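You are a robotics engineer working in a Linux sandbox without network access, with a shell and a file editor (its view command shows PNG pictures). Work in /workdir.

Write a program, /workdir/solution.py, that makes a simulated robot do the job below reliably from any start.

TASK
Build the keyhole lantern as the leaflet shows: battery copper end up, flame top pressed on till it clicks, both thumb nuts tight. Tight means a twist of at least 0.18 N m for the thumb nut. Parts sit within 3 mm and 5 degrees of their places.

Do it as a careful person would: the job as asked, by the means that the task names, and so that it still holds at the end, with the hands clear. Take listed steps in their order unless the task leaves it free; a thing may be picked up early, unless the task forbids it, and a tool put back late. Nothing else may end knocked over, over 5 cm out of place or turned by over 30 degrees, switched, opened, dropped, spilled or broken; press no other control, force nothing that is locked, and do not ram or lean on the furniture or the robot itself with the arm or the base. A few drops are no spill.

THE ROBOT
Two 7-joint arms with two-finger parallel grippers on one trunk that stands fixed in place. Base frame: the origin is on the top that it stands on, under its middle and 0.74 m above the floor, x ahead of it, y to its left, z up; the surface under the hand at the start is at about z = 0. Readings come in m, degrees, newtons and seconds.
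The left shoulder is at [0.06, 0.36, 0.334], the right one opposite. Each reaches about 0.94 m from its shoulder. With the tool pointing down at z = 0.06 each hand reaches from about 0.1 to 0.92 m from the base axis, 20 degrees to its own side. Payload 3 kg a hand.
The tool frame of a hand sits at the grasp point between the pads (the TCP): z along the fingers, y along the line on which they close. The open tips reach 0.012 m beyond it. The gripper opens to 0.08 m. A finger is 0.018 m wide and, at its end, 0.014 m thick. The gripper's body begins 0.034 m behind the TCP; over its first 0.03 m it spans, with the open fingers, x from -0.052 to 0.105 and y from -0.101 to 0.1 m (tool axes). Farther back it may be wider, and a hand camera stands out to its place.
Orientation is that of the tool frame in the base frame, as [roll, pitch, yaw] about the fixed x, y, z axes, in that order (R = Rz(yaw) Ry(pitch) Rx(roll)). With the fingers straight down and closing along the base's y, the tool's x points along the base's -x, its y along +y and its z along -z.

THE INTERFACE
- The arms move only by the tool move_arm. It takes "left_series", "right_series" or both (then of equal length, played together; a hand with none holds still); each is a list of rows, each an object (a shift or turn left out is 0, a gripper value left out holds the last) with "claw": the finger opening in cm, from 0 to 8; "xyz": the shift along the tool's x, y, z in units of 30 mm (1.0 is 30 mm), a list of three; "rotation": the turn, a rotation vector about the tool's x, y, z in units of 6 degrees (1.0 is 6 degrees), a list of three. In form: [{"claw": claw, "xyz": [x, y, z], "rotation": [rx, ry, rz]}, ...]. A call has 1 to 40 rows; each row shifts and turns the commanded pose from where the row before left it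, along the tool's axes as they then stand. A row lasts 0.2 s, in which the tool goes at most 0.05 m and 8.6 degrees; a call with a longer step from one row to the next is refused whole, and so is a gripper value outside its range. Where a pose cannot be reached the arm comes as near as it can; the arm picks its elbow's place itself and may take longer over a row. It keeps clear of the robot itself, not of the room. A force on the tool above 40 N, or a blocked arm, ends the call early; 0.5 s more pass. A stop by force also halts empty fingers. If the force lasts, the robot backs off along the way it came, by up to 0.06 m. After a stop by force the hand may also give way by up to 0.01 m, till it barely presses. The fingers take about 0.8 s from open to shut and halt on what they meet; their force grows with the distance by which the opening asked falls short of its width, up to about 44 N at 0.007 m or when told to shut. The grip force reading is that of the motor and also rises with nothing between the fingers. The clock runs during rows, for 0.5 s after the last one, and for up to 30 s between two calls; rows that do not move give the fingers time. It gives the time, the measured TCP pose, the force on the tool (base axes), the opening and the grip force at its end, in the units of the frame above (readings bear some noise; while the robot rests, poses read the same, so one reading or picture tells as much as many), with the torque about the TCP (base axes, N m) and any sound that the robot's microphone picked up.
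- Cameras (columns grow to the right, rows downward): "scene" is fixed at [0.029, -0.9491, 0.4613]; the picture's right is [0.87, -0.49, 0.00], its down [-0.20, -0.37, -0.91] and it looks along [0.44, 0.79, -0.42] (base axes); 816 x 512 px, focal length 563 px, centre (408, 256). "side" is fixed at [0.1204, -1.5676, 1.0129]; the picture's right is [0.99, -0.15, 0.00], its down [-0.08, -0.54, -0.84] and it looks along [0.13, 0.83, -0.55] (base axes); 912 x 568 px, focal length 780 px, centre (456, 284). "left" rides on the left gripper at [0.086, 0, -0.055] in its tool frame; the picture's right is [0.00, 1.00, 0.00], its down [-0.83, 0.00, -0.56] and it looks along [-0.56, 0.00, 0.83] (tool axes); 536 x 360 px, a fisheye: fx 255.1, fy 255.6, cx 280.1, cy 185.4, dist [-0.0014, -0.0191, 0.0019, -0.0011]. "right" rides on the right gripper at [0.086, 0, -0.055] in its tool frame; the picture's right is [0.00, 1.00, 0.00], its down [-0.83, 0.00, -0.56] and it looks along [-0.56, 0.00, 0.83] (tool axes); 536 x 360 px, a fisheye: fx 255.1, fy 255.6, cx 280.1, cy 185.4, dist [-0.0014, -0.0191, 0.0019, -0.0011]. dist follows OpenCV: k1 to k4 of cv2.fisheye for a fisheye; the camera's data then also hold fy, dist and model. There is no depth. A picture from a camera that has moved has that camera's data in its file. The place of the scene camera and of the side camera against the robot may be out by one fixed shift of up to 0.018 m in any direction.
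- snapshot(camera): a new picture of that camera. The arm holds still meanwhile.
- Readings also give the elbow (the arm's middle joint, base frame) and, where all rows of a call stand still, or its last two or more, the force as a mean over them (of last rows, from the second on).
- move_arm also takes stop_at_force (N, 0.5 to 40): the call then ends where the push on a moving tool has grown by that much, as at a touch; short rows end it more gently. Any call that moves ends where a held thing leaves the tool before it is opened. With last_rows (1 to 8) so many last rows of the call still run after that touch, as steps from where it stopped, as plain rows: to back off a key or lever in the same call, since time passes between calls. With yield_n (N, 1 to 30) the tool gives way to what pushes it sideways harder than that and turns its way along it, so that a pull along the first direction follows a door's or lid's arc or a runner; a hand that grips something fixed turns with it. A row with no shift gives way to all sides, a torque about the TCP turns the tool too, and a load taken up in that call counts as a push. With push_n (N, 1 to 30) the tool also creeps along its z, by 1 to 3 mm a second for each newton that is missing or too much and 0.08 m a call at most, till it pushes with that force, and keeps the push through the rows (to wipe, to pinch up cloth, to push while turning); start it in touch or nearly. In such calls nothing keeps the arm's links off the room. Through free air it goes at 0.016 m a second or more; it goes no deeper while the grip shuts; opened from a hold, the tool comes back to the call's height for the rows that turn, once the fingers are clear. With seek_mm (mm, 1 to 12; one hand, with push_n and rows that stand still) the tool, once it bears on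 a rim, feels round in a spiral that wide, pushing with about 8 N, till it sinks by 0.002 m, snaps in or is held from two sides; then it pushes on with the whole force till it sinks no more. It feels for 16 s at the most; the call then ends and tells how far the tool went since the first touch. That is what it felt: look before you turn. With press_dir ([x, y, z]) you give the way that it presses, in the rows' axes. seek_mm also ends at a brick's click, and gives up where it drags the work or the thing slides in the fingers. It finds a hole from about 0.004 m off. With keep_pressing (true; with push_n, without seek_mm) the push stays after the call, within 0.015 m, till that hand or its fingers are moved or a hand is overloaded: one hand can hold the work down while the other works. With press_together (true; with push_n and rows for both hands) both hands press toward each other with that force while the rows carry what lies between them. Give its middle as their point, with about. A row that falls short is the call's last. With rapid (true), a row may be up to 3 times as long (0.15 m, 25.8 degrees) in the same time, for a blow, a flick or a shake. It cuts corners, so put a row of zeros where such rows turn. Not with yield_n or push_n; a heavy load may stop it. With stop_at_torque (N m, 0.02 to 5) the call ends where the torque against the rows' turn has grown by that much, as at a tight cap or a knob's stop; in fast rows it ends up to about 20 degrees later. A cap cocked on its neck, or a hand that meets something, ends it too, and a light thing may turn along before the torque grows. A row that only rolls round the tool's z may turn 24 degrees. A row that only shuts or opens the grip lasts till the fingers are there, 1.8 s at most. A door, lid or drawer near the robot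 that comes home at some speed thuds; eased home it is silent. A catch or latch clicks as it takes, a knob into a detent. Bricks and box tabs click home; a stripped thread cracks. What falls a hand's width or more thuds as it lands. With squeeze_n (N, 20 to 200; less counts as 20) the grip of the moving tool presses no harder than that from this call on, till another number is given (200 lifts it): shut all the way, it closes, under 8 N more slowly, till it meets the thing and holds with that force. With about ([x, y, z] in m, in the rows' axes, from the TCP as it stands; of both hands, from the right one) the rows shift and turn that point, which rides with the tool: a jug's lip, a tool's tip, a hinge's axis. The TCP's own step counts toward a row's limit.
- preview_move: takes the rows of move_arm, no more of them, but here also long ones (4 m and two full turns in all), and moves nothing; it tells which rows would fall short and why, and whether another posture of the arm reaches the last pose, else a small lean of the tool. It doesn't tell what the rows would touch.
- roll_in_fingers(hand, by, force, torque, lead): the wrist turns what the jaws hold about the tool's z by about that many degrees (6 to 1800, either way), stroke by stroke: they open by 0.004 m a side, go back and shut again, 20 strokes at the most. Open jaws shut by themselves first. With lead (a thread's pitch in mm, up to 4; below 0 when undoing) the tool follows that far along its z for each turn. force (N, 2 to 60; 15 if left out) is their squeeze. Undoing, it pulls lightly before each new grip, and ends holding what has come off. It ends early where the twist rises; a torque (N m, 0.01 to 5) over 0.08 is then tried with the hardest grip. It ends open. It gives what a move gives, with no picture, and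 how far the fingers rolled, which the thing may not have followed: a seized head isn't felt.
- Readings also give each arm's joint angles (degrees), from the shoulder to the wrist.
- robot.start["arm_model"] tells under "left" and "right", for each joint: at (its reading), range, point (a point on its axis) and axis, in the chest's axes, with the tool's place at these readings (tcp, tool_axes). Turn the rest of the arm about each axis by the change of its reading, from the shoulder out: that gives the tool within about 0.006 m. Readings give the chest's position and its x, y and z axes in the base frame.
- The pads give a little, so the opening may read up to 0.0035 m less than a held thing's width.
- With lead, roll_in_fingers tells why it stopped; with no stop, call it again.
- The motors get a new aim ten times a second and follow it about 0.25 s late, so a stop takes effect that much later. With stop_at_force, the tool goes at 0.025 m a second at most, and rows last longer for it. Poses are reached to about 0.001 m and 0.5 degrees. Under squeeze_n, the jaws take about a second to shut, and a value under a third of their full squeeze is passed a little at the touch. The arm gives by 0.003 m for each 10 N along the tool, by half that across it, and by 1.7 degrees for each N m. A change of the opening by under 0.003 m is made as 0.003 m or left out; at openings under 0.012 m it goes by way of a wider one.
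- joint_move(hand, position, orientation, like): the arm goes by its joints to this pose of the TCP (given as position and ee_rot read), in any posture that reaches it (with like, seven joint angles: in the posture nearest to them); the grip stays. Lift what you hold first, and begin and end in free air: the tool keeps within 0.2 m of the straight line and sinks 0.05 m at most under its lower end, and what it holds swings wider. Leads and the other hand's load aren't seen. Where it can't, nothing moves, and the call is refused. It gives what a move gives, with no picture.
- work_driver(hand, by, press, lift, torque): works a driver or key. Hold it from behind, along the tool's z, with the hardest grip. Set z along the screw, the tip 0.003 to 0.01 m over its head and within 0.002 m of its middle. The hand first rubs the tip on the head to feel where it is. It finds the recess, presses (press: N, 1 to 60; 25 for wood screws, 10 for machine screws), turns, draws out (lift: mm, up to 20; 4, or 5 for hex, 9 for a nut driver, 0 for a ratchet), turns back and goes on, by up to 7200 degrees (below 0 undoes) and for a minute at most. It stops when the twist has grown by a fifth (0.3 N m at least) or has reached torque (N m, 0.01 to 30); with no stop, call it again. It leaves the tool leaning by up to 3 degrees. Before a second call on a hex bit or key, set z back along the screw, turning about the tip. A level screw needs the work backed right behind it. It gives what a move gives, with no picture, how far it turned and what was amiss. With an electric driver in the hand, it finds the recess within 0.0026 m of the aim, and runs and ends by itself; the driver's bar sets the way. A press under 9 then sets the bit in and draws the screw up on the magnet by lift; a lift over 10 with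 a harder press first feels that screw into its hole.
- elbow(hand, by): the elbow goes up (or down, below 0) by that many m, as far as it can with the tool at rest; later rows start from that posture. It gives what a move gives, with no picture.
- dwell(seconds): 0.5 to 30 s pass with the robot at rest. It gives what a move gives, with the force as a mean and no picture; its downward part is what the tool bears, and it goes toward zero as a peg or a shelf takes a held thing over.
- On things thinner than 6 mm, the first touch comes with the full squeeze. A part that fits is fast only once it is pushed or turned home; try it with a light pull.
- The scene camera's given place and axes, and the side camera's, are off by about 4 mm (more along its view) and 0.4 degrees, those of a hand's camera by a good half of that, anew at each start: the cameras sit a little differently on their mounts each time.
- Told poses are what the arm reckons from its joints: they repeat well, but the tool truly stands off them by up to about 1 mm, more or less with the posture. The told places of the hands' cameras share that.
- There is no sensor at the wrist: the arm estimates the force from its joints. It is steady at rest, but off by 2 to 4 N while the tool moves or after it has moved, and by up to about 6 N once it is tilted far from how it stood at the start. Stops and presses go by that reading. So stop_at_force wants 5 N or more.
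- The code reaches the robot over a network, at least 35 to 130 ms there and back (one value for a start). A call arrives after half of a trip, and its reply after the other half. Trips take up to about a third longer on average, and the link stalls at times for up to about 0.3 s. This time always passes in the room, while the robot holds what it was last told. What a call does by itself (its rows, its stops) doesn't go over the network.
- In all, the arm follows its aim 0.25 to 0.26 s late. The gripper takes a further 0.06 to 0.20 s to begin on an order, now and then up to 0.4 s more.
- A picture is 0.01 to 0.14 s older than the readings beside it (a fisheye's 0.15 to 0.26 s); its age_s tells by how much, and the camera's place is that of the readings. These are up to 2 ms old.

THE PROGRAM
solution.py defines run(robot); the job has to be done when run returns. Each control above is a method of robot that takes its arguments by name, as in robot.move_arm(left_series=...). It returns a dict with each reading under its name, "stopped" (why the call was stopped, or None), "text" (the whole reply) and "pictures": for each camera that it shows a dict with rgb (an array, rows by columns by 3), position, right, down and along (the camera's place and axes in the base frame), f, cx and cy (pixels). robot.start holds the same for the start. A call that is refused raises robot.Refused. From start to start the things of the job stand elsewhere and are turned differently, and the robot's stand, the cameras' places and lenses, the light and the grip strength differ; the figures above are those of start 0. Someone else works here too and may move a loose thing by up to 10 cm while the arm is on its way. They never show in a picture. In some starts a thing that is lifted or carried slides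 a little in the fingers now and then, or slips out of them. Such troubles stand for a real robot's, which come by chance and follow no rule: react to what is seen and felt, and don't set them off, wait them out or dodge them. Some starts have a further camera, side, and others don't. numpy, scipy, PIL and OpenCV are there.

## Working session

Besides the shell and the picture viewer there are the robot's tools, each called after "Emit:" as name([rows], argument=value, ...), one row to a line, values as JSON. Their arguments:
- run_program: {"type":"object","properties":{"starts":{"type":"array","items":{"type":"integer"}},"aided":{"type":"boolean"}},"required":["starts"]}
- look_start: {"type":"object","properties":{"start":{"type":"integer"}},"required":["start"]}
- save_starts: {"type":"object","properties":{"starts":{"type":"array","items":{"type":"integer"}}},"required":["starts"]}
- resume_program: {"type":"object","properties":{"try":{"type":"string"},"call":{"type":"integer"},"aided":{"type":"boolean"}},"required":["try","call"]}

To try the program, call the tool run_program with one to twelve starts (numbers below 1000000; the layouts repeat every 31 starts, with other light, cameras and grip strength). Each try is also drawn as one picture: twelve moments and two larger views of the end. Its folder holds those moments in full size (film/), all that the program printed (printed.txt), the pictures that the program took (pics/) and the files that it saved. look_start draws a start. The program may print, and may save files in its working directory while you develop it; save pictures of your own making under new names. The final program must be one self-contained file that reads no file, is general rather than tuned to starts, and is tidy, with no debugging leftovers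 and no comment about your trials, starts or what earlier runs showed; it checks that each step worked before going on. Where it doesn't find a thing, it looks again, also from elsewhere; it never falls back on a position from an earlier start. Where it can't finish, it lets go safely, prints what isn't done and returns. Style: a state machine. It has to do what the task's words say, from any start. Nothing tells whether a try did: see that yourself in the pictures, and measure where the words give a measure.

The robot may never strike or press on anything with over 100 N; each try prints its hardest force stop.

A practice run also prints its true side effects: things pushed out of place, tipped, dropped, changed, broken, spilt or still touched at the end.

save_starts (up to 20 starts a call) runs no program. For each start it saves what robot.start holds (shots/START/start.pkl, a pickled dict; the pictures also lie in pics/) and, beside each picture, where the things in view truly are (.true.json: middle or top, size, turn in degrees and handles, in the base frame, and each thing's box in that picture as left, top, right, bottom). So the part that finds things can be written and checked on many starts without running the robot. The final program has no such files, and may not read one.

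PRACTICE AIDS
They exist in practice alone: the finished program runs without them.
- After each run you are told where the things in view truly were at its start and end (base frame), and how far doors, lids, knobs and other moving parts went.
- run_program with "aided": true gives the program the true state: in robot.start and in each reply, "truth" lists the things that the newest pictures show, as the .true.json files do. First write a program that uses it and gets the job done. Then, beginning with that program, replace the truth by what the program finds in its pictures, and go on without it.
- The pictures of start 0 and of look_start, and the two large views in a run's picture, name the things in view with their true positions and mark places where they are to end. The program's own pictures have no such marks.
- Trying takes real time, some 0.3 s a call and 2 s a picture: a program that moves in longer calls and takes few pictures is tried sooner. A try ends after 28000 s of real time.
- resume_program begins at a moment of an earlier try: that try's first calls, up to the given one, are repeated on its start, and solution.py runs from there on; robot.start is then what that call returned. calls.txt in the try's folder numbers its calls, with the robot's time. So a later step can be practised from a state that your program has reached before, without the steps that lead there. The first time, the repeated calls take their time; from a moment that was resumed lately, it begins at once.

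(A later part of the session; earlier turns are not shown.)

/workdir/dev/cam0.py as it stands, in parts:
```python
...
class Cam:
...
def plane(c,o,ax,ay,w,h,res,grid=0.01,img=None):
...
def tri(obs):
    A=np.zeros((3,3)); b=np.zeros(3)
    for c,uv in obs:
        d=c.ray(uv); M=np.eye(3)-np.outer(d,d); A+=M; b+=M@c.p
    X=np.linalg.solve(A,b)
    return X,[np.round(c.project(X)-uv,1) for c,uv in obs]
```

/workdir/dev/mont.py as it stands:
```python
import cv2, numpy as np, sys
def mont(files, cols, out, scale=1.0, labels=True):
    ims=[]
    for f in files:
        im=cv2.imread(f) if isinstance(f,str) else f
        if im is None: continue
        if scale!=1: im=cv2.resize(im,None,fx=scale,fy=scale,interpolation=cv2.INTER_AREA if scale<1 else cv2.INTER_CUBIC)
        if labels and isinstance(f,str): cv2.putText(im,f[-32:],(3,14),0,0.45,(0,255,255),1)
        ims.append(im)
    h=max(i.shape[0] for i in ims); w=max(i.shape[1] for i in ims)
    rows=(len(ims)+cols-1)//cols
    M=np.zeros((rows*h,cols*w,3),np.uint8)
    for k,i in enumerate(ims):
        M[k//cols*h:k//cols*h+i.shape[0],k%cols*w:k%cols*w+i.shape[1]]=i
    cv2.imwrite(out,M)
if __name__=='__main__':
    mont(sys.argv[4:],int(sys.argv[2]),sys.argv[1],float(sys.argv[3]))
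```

Emit:
run_program(starts=[0])

```text
start 0: the program ran to its end; ended at 55 s after 56 calls; force stops 0; side effects: none; picture: runs/005_start0/film.png
truly, at the start (base frame, m): grooved post middle [0.291, 0.251, 0.084], turned -77.0 degrees; lantern panel middle [0.299, 0.111, 0.072], turned -77.0 degrees; grooved post middle [0.369, 0.269, 0.084], turned -77.0 degrees; lantern panel middle [0.34, 0.12, 0.072], turned -77.0 degrees; grooved post middle [0.304, 0.193, 0.084], turned -77.0 degrees; lantern panel middle [0.381, 0.129, 0.072], turned -77.0 degrees; grooved post middle [0.382, 0.211, 0.084], turned -77.0 degrees; lantern panel middle [0.422, 0.139, 0.072], turned -77.0 degrees; candle dish middle [0.185, -0.334, 0.008], turned 38.0 degrees; candle body middle [0.404, -0.491, 0.021], turned 165.0 degrees; battery middle [0.25, -0.306, 0.025], turned -126.0 degrees; amber tube middle [0.498, -0.497, 0.049], turned -173.0 degrees; lantern roof middle [0.45, -0.313, 0.015], turned -115.0 degrees; lantern handle middle [0.416, -0.04, 0.027], turned -77.0 degrees; flame top middle [0.179, -0.09, 0.02], turned 36.0 degrees; thumb nut middle [0.477, -0.043, 0.009], turned -126.0 degrees
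truly, at the end (base frame, m): grooved post middle [0.291, 0.251, 0.084], turned -77.0 degrees; lantern panel middle [0.299, 0.111, 0.072], turned -77.0 degrees; grooved post middle [0.369, 0.269, 0.084], turned -77.0 degrees; lantern panel middle [0.34, 0.12, 0.072], turned -77.0 degrees; grooved post middle [0.304, 0.193, 0.084], turned -77.0 degrees; lantern panel middle [0.381, 0.129, 0.072], turned -77.0 degrees; grooved post middle [0.382, 0.211, 0.084], turned -77.0 degrees; lantern panel middle [0.422, 0.139, 0.072], turned -77.0 degrees; candle dish middle [0.185, -0.334, 0.008], turned 38.0 degrees; candle body middle [0.404, -0.491, 0.021], turned 165.0 degrees; battery middle [0.25, -0.306, 0.025], turned -126.0 degrees; amber tube middle [0.498, -0.497, 0.049], turned -173.0 degrees; lantern roof middle [0.45, -0.313, 0.015], turned -115.0 degrees; lantern handle middle [0.416, -0.04, 0.027], turned -77.0 degrees; flame top middle [0.179, -0.09, 0.02], turned 36.0 degrees; thumb nut middle [0.477, -0.043, 0.009], turned -126.0 degrees
.8] stopped None J [4.2, -34.9, 5.7, 156.7, 3.9, 58.1, 6.9] t 28.2
right go [ 0.4 -0.3  0.3] err [-0.2  0.2 -0.2] [-0.   0.1  0.1] F [-0.2, 0.1, -0.8] stopped None J [4.2, -34.8, 5.7, 156.7, 3.9, 58.1, 6.9] t 28.9
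right hand would fall short: row 1 (row 1: the arm would meet the robot's body; short by 0.202 m and 0.0 degrees; no clear posture reaches the last pose from here) dict_keys(['stopped', 'text', 'right hand would fall short', 'pictures'])
every row is in reach
right hand would fall short: row 4, 5, 6, 7, 8, 9, 10 (row 4: joint 4 at its end (1 is at the shoulder); short by 0.031 m and 0.0 degrees; no clear posture reaches the last pose from here)
right hand would fall short: row 2 (row 2: joint 2, 7 at its end (1 is at the shoulder); short by 0.001 m and 30.0 degrees; another posture of the arm reaches the last pose)
right hand would fall short: row 1 (row 1: the arm is stretched; short by 0.126 m and 0.0 degrees; no clear posture reaches the last pose from here)
right go [ 0.4  -0.25  0.4 ] err [-0.4 -0.5  0.4] [ 0.2 -0.2 -0.5] F [-0.5, 1.1, -0.9] stopped None J [26.6, -37.2, -7.2, 143.3, -4.4, 73.6, -68.5] t 32.3
left go [0.38 0.1  0.33] err [0.1 0.4 0.3] [-0.3  0.1 -0.1] F [1.2, -1.4, 0.1] stopped None J [11.4, -25.9, 25.9, 142.8, 12.3, 61.6, 29.1] t 35.1
right go [ 0.38 -0.1   0.4 ] err [1.  0.  0.2] [ 0.1 -0.  -0. ] F [-1.2, 1.2, -0.6] stopped None J [50.2, -40.5, -21.3, 155.1, 42.9, 43.4, -86.5] t 37.0
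left go [0.38 0.1  0.33] err [ 0.6 -0.4  0.6] [ 0.1  0.2 -0.2] F [0.0, -1.3, 1.1] stopped None J [-4.9, -30.9, 40.3, 142.3, 21.9, 63.8, 111.4] t 40.2
left go [0.38 0.1  0.33] err [ 0.3 -1.  -0.3] [  0.2   0.2 143.8] F [-0.4, -1.1, 1.9] stopped None J [-44.3, -71.2, 62.8, 137.6, 57.2, 92.9, 118.8] t 42.0
left go [0.35 0.5  0.4 ] err [ 0.3  1.3 -1.2] [0.4 0.1 0.1] F [-0.5, -3.8, 1.4] stopped None J [-35.6, -43.7, 7.5, 147.5, 5.7, 76.3, -31.7] t 46.2
right go [ 0.35 -0.1   0.35] err [-0.2 -0.2  0.5] [0.1 0.3 0.3] F [-1.7, 0.8, -2.6] stopped None J [22.2, -12.8, 10.5, 128.2, 17.7, 90.9, 28.3] t 49.9
right go [ 0.28 -0.1   0.25] err [-0.3  0.9 -0.3] [-0.2  0.  -0.4] F [-3.2, 0.3, -0.6] stopped None J [23.6, -3.3, 10.9, 137.6, 26.2, 90.2, 23.0] t 51.2
right go [ 0.28 -0.2   0.25] err [-0.5  0.2 -0.4] [-0.3  0.  -0. ] F [-3.2, 1.4, -0.7] stopped None J [9.9, -16.2, -2.8, 156.1, 39.2, 89.3, 28.6] t 53.1
right go [0.28 0.05 0.27] err [-0.4  0.8 -0.1] [ 0.5 -0.1  0.2] F [-3.4, 0.8, -0.9] stopped None J [33.0, 23.3, 18.8, 103.1, 22.2, 107.1, 29.8] t 55.4
```

```bash
cd /workdir; D=$(ls -d runs/*|tail -1); cut -c1-400 $D/printed.txt | head -64; ls $D/pics/*.png | tr '\n' ' '; F=($D/pics/*right.png); L=($D/pics/*left.png); python3 dev/mont.py view/m1.png 3 1.2 ${F[@]:1:6} ${L[@]:1:3}
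```

```text
right go [ 0.4 -0.3  0.3] err [-0.3 -0.3 -0.2] [-0.  -0.2 -0. ] F [-0.5, -0.5, -0.8] stopped None J [4.2, -35.0, 5.7, 156.9, 3.9, 57.9, 6.9] t 1.2
left go [0.35 0.5  0.4 ] err [-1.1 -0.7 -0.3] [ 0.2 -0.1  0.1] F [1.6, -2.6, 1.7] stopped None J [-7.3, -45.6, -14.6, 147.6, -10.4, 77.2, -15.4] t 4.0
zero 4.8 [0.4007, -0.3001, 0.2998] [180.0, 0.0, -180.0] [-0.4, -0.9, -0.9] 0.0799 0.1 None
zero 5.5 [0.4007, -0.3001, 0.2998] [180.0, 0.0, -180.0] [-0.4, -0.8, -0.8] 0.0799 0.2 None
zero 6.3 [0.4007, -0.3001, 0.2998] [180.0, 0.0, -180.0] [-0.4, -0.8, -0.9] 0.0799 0.0 None
dwell 7.9 [0.4007, -0.3001, 0.2998] [180.0, 0.0, -180.0] [-0.4, -0.9, -0.9] 0.0799 0.0 None
+0.3y 8.7 [0.4007, -0.3001, 0.2998] [180.0, 0.0, -180.0] [-0.4, -0.9, -0.9] 0.0799 0.1 None
+0.3y 9.5 [0.4007, -0.3001, 0.2998] [180.0, 0.0, -180.0] [-0.3, -0.8, -0.9] 0.0799 0.1 None
+0.3y 10.2 [0.4002, -0.2987, 0.2996] [180.0, 0.0, 179.9] [-0.1, -0.9, -1.0] 0.0799 0.0 None
+0.3y 11.0 [0.4002, -0.2987, 0.2996] [180.0, 0.0, -180.0] [-0.2, -0.8, -1.0] 0.0799 0.1 None
+0.3y 11.8 [0.4002, -0.2987, 0.2996] [180.0, 0.0, -180.0] [-0.2, -0.8, -1.0] 0.0799 0.0 None
+0.3y 12.6 [0.4002, -0.2987, 0.2996] [180.0, 0.0, -180.0] [-0.2, -0.8, -1.0] 0.0799 0.1 None
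-1y 13.3 [0.4002, -0.2987, 0.2996] [180.0, 0.0, -180.0] [-0.2, -0.9, -1.0] 0.0799 0.0 None
-1y 14.1 [0.4005, -0.3002, 0.2997] [179.9, 0.0, -180.0] [-0.4, -1.0, -1.0] 0.0799 0.1 None
-1y 14.9 [0.4001, -0.3011, 0.2997] [180.0, 0.0, -180.0] [-0.2, -0.8, -0.8] 0.0799 0.1 None
-1y 15.7 [0.4003, -0.3025, 0.2998] [179.9, 0.0, -180.0] [0.2, -0.7, -1.1] 0.0799 0.0 None
-0.5x 16.4 [0.4003, -0.3025, 0.2998] [180.0, 0.0, -180.0] [0.2, -0.7, -1.0] 0.0799 0.0 None
-0.5x 17.2 [0.4003, -0.3025, 0.2998] [180.0, 0.0, -180.0] [0.3, -0.7, -1.0] 0.0799 0.1 None
-0.5x 18.0 [0.4017, -0.302, 0.2995] [180.0, 0.0, -180.0] [0.2, -0.9, -1.0] 0.0799 0.1 None
-0.5x 18.8 [0.4016, -0.302, 0.2996] [180.0, 0.0, -180.0] [0.2, -1.0, -1.0] 0.0799 0.1 None
0.2ry 19.6 [0.4016, -0.302, 0.2996] [180.0, 0.0, -180.0] [0.2, -1.0, -1.1] 0.0799 0.1 None
0.2ry 20.3 [0.4016, -0.3022, 0.3006] [179.7, -0.5, 179.9] [-0.2, -0.7, -1.1] 0.0799 0.1 None
0.2ry 21.1 [0.4017, -0.3022, 0.3006] [179.7, -0.5, 180.0] [-0.1, -0.8, -1.1] 0.0799 0.1 None
0.2ry 21.9 [0.4018, -0.3021, 0.3006] [-179.8, -0.7, 180.0] [-0.2, -0.5, -1.1] 0.0799 0.0 None
zero5 23.5 [0.4018, -0.3021, 0.3006] [-179.8, -0.7, 180.0] [-0.2, -0.5, -1.0] 0.0799 0.0 None
zero5 25.0 [0.4018, -0.3021, 0.3005] [-179.8, -0.7, 180.0] [-0.2, -0.5, -1.1] 0.0799 0.1 None
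zero5 26.6 [0.4018, -0.3021, 0.3006] [-179.8, -0.7, 180.0] [-0.3, -0.5, -1.0] 0.0799 0.1 None
right go [ 0.4 -0.3  0.3] err [ 0.7 -0.4  0.1] [0.  0.  0.1] F [-0.2, 0.1, -1.1] stopped None J [4.1, -34.7, 5.7, 156.6, 3.9, 58.0, 6.8] t 27.4
right go [ 0.4 -0.3  0.3] err [-0.2  0.3 -0.1] [0.  0.  0.1] F [-0.2, 0.1, -0.8] stopped None J [4.2, -34.9, 5.7, 156.7, 3.9, 58.1, 6.9] t 28.2
right go [ 0.4 -0.3  0.3] err [-0.2  0.2 -0.2] [-0.   0.1  0.1] F [-0.2, 0.1, -0.8] stopped None J [4.2, -34.8, 5.7, 156.7, 3.9, 58.1, 6.9] t 28.9
right hand would fall short: row 1 (row 1: the arm would meet the robot's body; short by 0.202 m and 0.0 degrees; no clear posture reaches the last pose from here) dict_keys(['stopped', 'text', 'right hand would fall short', 'pictures'])
every row is in reach
right hand would fall short: row 4, 5, 6, 7, 8, 9, 10 (row 4: joint 4 at its end (1 is at the shoulder); short by 0.031 m and 0.0 degrees; no clear posture reaches the last pose from here)
right hand would fall short: row 2 (row 2: joint 2, 7 at its end (1 is at the shoulder); short by 0.001 m and 30.0 degrees; another posture of the arm reaches the last pose)
right hand would fall short: row 1 (row 1: the arm is stretched; short by 0.126 m and 0.0 degrees; no clear posture reaches the last pose from here)
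right go [ 0.4  -0.25  0.4 ] err [-0.4 -0.5  0.4] [ 0.2 -0.2 -0.5] F [-0.5, 1.1, -0.9] stopped None J [26.6, -37.2, -7.2, 143.3, -4.4, 73.6, -68.5] t 32.3
left go [0.38 0.1  0.33] err [0.1 0.4 0.3] [-0.3  0.1 -0.1] F [1.2, -1.4, 0.1] stopped None J [11.4, -25.9, 25.9, 142.8, 12.3, 61.6, 29.1] t 35.1
right go [ 0.38 -0.1   0.4 ] err [1.  0.  0.2] [ 0.1 -0.  -0. ] F [-1.2, 1.2, -0.6] stopped None J [50.2, -40.5, -21.3, 155.1, 42.9, 43.4, -86.5] t 37.0
left go [0.38 0.1  0.33] err [ 0.6 -0.4  0.6] [ 0.1  0.2 -0.2] F [0.0, -1.3, 1.1] stopped None J [-4.9, -30.9, 40.3, 142.3, 21.9, 63.8, 111.4] t 40.2
left go [0.38 0.1  0.33] err [ 0.3 -1.  -0.3] [  0.2   0.2 143.8] F [-0.4, -1.1, 1.9] stopped None J [-44.3, -71.2, 62.8, 137.6, 57.2, 92.9, 118.8] t 42.0
left go [0.35 0.5  0.4 ] err [ 0.3  1.3 -1.2] [0.4 0.1 0.1] F [-0.5, -3.8, 1.4] stopped None J [-35.6, -43.7, 7.5, 147.5, 5.7, 76.3, -31.7] t 46.2
right go [ 0.35 -0.1   0.35] err [-0.2 -0.2  0.5] [0.1 0.3 0.3] F [-1.7, 0.8, -2.6] stopped None J [22.2, -12.8, 10.5, 128.2, 17.7, 90.9, 28.3] t 49.9
right go [ 0.28 -0.1   0.25] err [-0.3  0.9 -0.3] [-0.2  0.  -0.4] F [-3.2, 0.3, -0.6] stopped None J [23.6, -3.3, 10.9, 137.6, 26.2, 90.2, 23.0] t 51.2
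right go [ 0.28 -0.2   0.25] err [-0.5  0.2 -0.4] [-0.3  0.  -0. ] F [-3.2, 1.4, -0.7] stopped None J [9.9, -16.2, -2.8, 156.1, 39.2, 89.3, 28.6] t 53.1
right go [0.28 0.05 0.27] err [-0.4  0.8 -0.1] [ 0.5 -0.1  0.2] F [-3.4, 0.8, -0.9] stopped None J [33.0, 23.3, 18.8, 103.1, 22.2, 107.1, 29.8] t 55.4
runs/005_start0/pics/000_left.png runs/005_start0/pics/000_right.png runs/005_start0/pics/000_scene.png runs/005_start0/pics/000_side.png runs/005_start0/pics/045_right.png runs/005_start0/pics/046_left.png runs/005_start0/pics/049_right.png runs/005_start0/pics/050_left.png runs/005_start0/pics/052_right.png runs/005_start0/pics/053_left.png runs/005_start0/pics/054_scene.png runs/005_start0/pics/055_side.png runs/005_start0/pics/060_right.png runs/005_start0/pics/062_right.png runs/005_start0/pics/065_right.png 
```

View /workdir/view/m1.png

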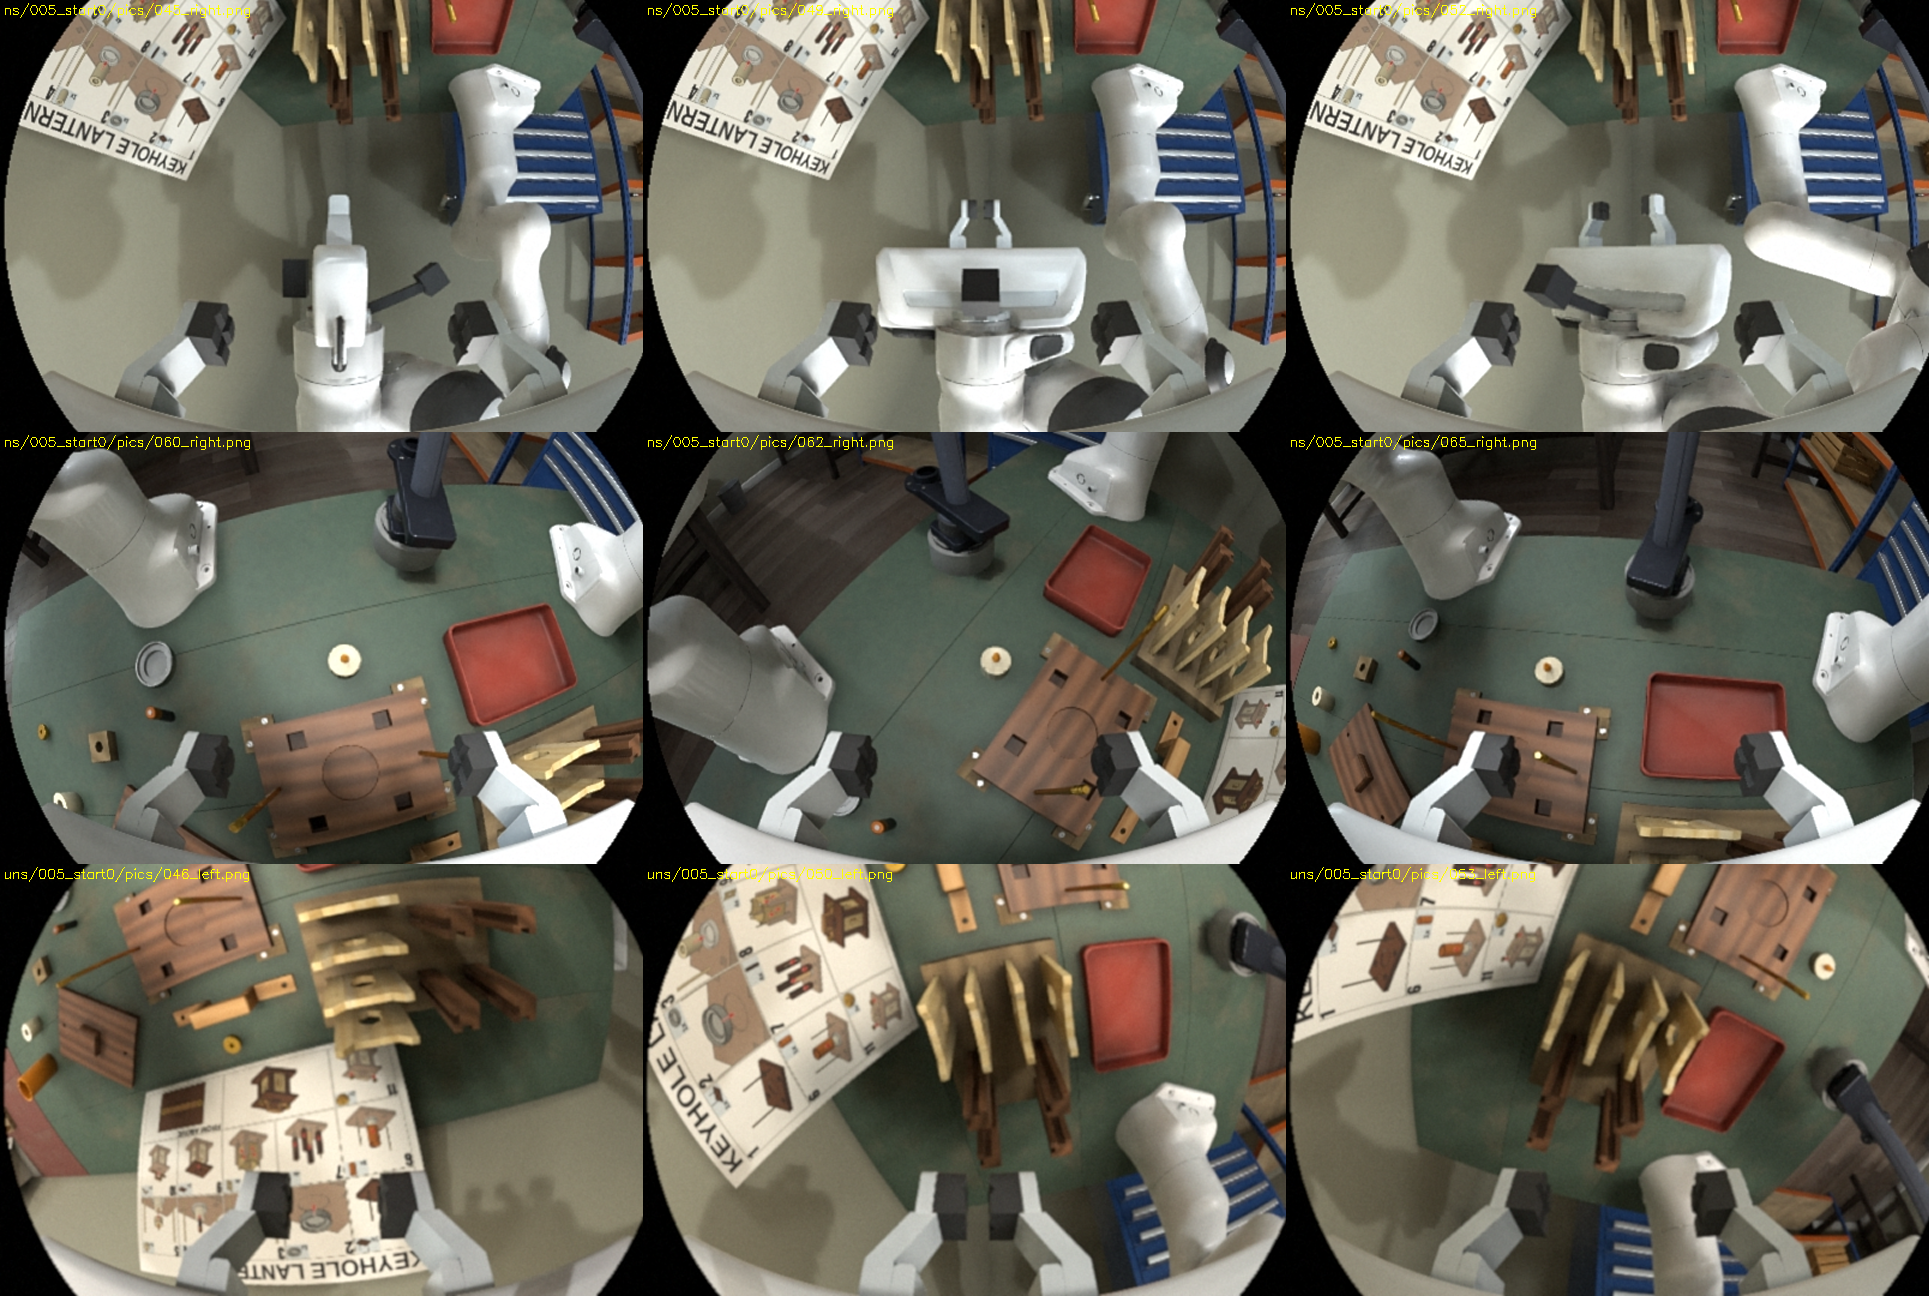

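```bash
cd /workdir
python3 - <<'E'
import sys; sys.path.insert(0,'dev')
from cam0 import *; from mont import mont
D='runs/005_start0/pics/'
ims=[]
a=plane(Cam(D+'045_right.png'),[0.38,0.1,0.33+0.1],[-1,0,0],[0,0,1],0.26,0.26,0.0004)
b=plane(Cam(D+'049_right.png'),[0.38,0.1-0.012,0.33+0.1],[-1,0,0],[0,0,1],0.26,0.26,0.0004)
k=1.2
def px(x,y): return np.array([(x%643)/k,(y%432)/k])
C={n:Cam(D+n+'_right.png') for n in ['060','062','065']}
for nm,pts in dict(cornerA=[(418,547),(1003,531),(1627,579)],cornerB=[(455,541),(1009,517),(1662,590)],knob=[(403,446),(921,472),(1693,511)]).items():
    print(nm,tri([(C[n],px(*p)) for n,p in zip(C,pts)]))
S=[Cam('shots/4/pics/000_scene.png'),Cam('shots/5/pics/000_scene.png'),Cam('shots/15/pics/000_scene.png'),Cam('shots/23/pics/000_scene.png')]
c=plane(C['060'],[0.03,-0.12,0.0],[0,1,0],[-1,0,0],0.65,0.4,0.001,grid=0.02)
d=plane(S[2],[0,0,0.18],[0.83,0.55,0],[0,0,1],0.5,0.4,0.001,grid=0.02)
mont([a,b,c,d],2,'view/m1.png')
E
```

```text
cornerA (array([ 0.09593207, -0.01707586,  0.12408354]), [array([ 5. , -1.8]), array([-3.4, -0.7]), array([-3.1,  3.7])])
cornerB (array([0.0766749 , 0.02153437, 0.11064476]), [array([-1.3, -0.3]), array([1.6, 0.9]), array([ 0.8, -1.5])])
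knob (array([-0.12483324,  0.01210874,  0.08387638]), [array([7.8, 0.5]), array([-1.4,  5.1]), array([-2.9, -4.9])])
```

View /workdir/view/m1.png

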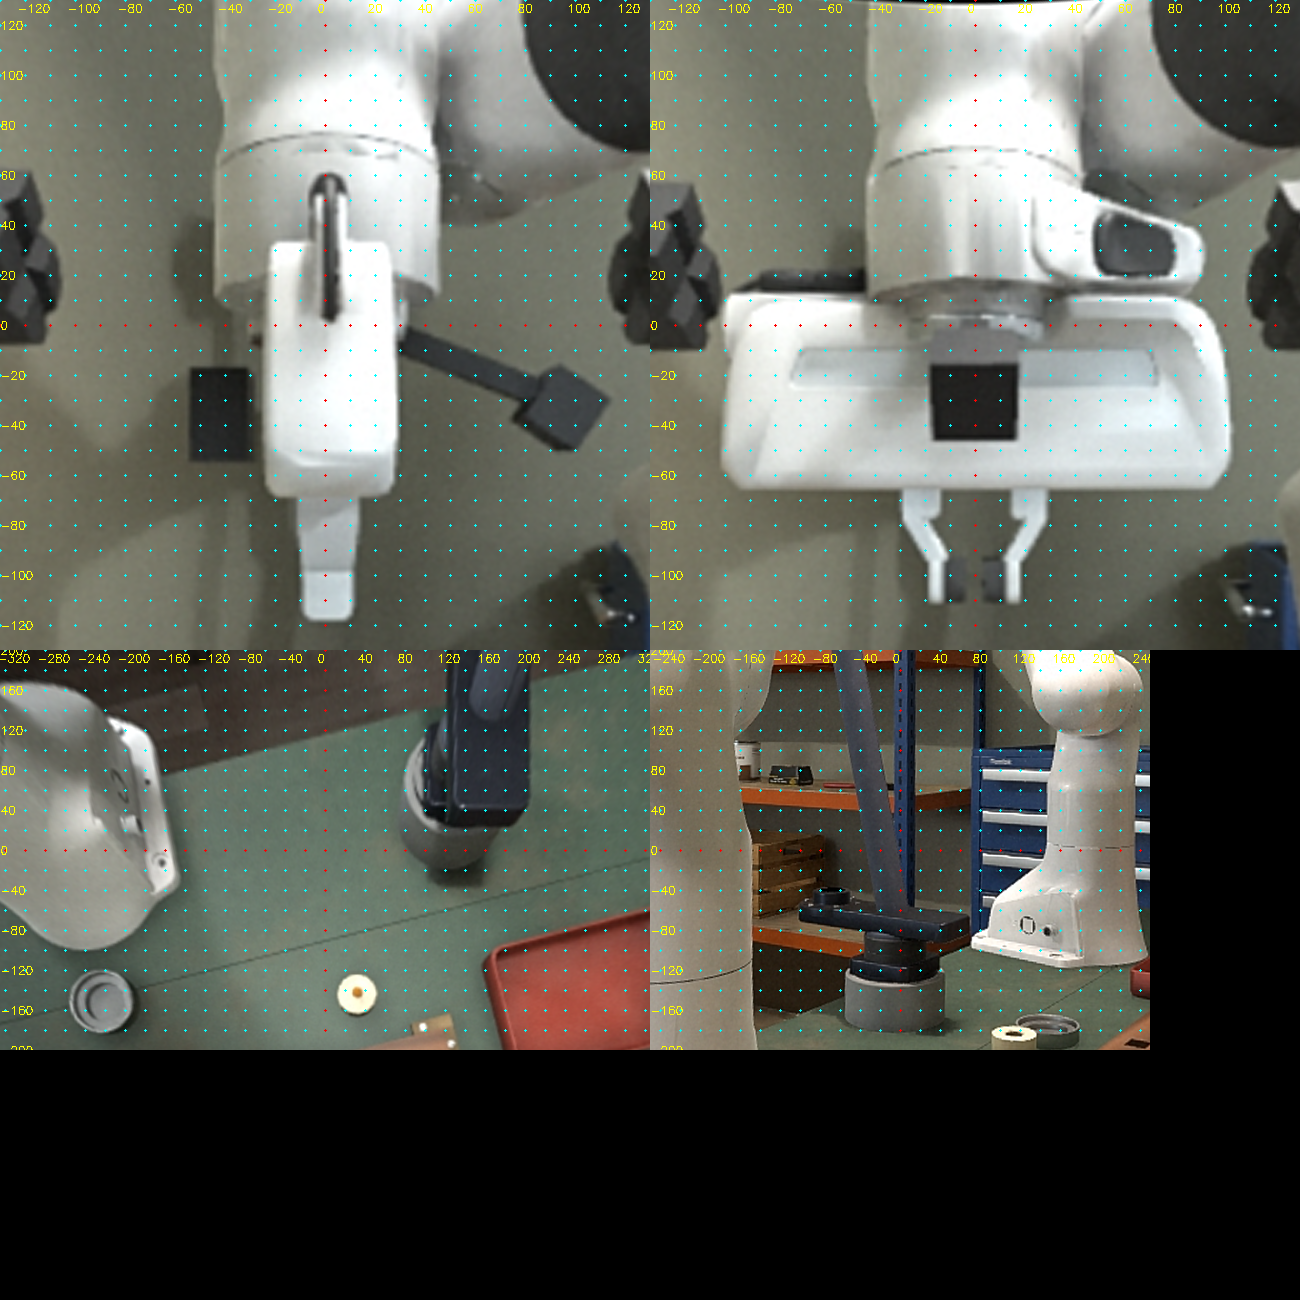

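View /workdir/view/m1.png

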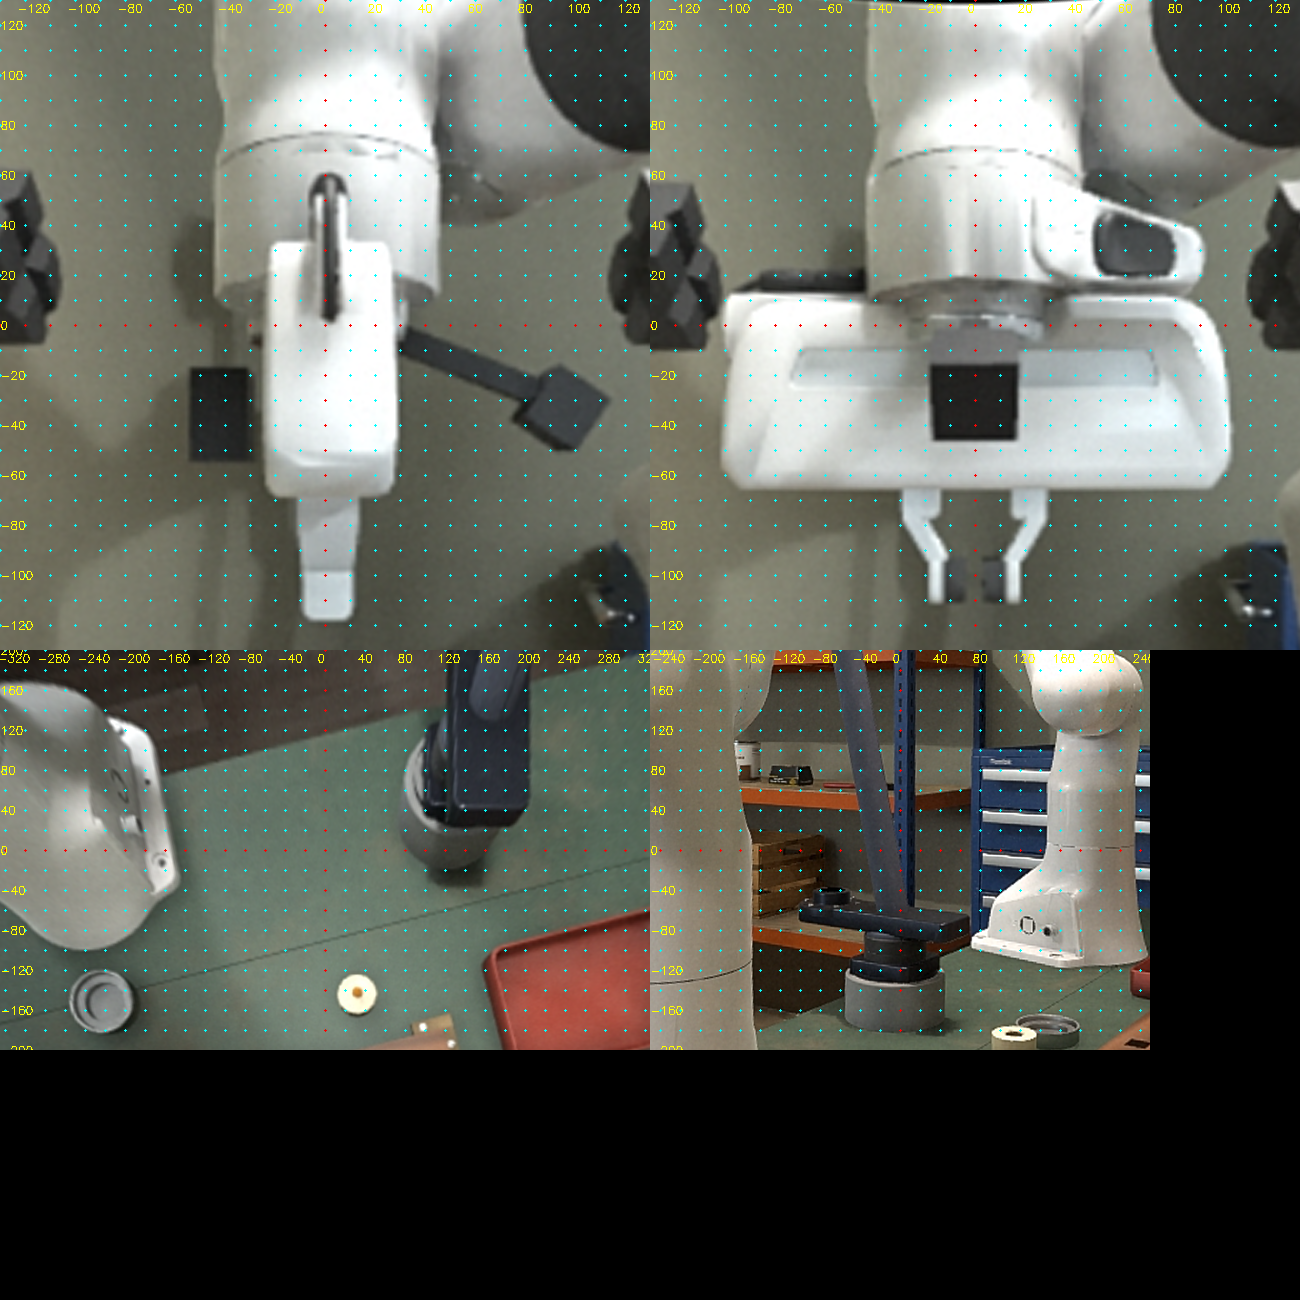

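```bash
cd /workdir; python3 - <<'E'
import re
s=open('src/20_shapes.py').read()
a=s.index('def hand_shape'); b=s.index('def base_shape')
s=s[:a]+'''def jaws_shape(opening):
    """The fingers and the palm, which are all that a hand's camera sees of its own hand."""
    inner = opening / MM / 2
    sections = ((18, 0, 14.5, (-7, 12)), (20, 5, 21, (-16, -7)), (21, 8, 26.5, (-34, -16)))
    fingers = [box(width, (side * (inner + near), side * (inner + far)), z)
               for side in (-1, 1) for width, near, far, z in sections]
    return Shape(*fingers, box(48, 204, (-62, -34)))


def hand_shape(opening):
    camera = [box((28, 78), 14, (-102, -66)), box((74, 113), 32, (-86, -57)), box((86, 105), 32, (-57, -49))]
    return Shape(*jaws_shape(opening).solids, *camera, box(62, 204, (-122, -62)), box((-53, -28), 32, (-84, -46)),
                 drum(92, (-290, -105)), box(56, 184, (-158, -112)))


'''+s[b:]
open('src/20_shapes.py','w').write(s)
s=open('src/30_vision.py').read().replace("hand_shape(opening)","jaws_shape(opening)")
open('src/30_vision.py','w').write(s)
E
python3 dev/measure.py
```

```text
0.42145419120788574 (301.9,-83.2,1.5) yaw -75.72 lean 0.05 [-1.21 -0.27  1.31 -0.08  0.06  0.07] 0.725474369223623
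{'w': '190.01+-1.01', 'd': '140.24+-0.76', 'h': '19.24+-0.89', 'so': '47.02+-0.25', 'sw': '18.49+-0.14', 'ro': '78.17+-0.42', 'rd': '4.96+-0.09', 'top': '176.88+-1.05', 'td': '4.04+-0.15'}
(301.8,-83.1,1.0) yaw -75.68 lean 0.12 [-1.76  0.14  1.38 -0.05  0.16  0.05] 0.7968809450182959
[ 0.21  0.23 -0.01 -0.02  0.01 -0.01]
[ 0.07 -0.21  0.11  0.01 -0.   -0.01]
[-0.09 -0.23 -0.31  0.01 -0.   -0.  ]
[-0.07  0.31 -0.04 -0.02  0.   -0.  ]
[-0.05  0.08 -0.14  0.01 -0.    0.01]
[-0.06 -0.16  0.14  0.01 -0.01  0.  ]
[-0.06 -0.14  0.06  0.   -0.    0.  ]
[-0.03  0.12  0.23 -0.01  0.01  0.01]
{'w': '23.63+-0.05', 'gw': '8.76+-0.08', 'gd': '4.92+-0.07'}
   post (290.0,251.9,11.2) yaw -77.57 lean 0.29 0.68
   post (303.5,193.1,11.2) yaw -77.40 lean 0.15 0.66
   post (368.3,269.3,11.3) yaw -77.68 lean 0.14 0.63
   post (381.4,210.5,11.2) yaw -77.58 lean 0.06 0.63
{'w': '77.94+-0.15', 't': '7.40+-0.04', 'notch': '117.97+-0.16', 'e': '32.19+-0.31', 'n': '21.13+-0.29'}
   panel (299.0,110.8,7.4) yaw -77.18 lean 0.09 0.83
   panel (339.7,120.0,7.4) yaw -77.18 lean 0.08 0.83
   panel (380.7,129.4,7.1) yaw -77.24 lean 0.08 0.84
   panel (421.5,138.6,7.1) yaw -77.34 lean 0.11 0.77
{'w': '190.34+-0.40', 'd': '139.55+-0.29', 'h': '11.70+-0.29', 'ro': '78.13+-0.19', 'hd': '7.37+-0.15', 'kw': '44.22+-0.15', 'kt': '25.03+-0.34'}
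   roof (450.6,-312.3,-0.1) yaw -115.23 lean 0.24 0.82
{'w': '183.69+-0.32', 'd': '21.74+-0.10', 'h': '1.38+-0.28', 'ro': '78.77+-0.16', 'hd': '6.99+-0.18', 'bw': '79.93+-0.21', 'top': '47.09+-0.32', 'bt': '10.79+-0.30', 'leg': '9.54+-0.17'}
   handle (417.1,-39.7,2.0) yaw -76.57 lean 0.58 0.83
{'d': '51.49+-0.14', 'h': '97.41+-0.31', 'bore': '44.95+-0.18'}
   tube (497.8,-497.0,0.1) yaw -173.00 lean 0.08 0.89
{'d': '36.41+-0.15', 'h': '40.74+-0.44', 'bore': '14.74+-0.21'}
   body (404.0,-491.5,-0.1) yaw 165.00 lean 0.03 0.86
{'d': '59.96+-0.20', 'h': '12.67+-0.37', 'bore': '55.66+-0.20'}
   dish (184.0,-333.7,-0.2) yaw 37.99 lean 0.06 0.77
{'d': '13.73+-0.13', 'h': '48.64+-0.50', 'bore': '5.50+-0.21'}
   battery (248.8,-305.7,-0.2) yaw -126.00 lean 0.05 0.76
```

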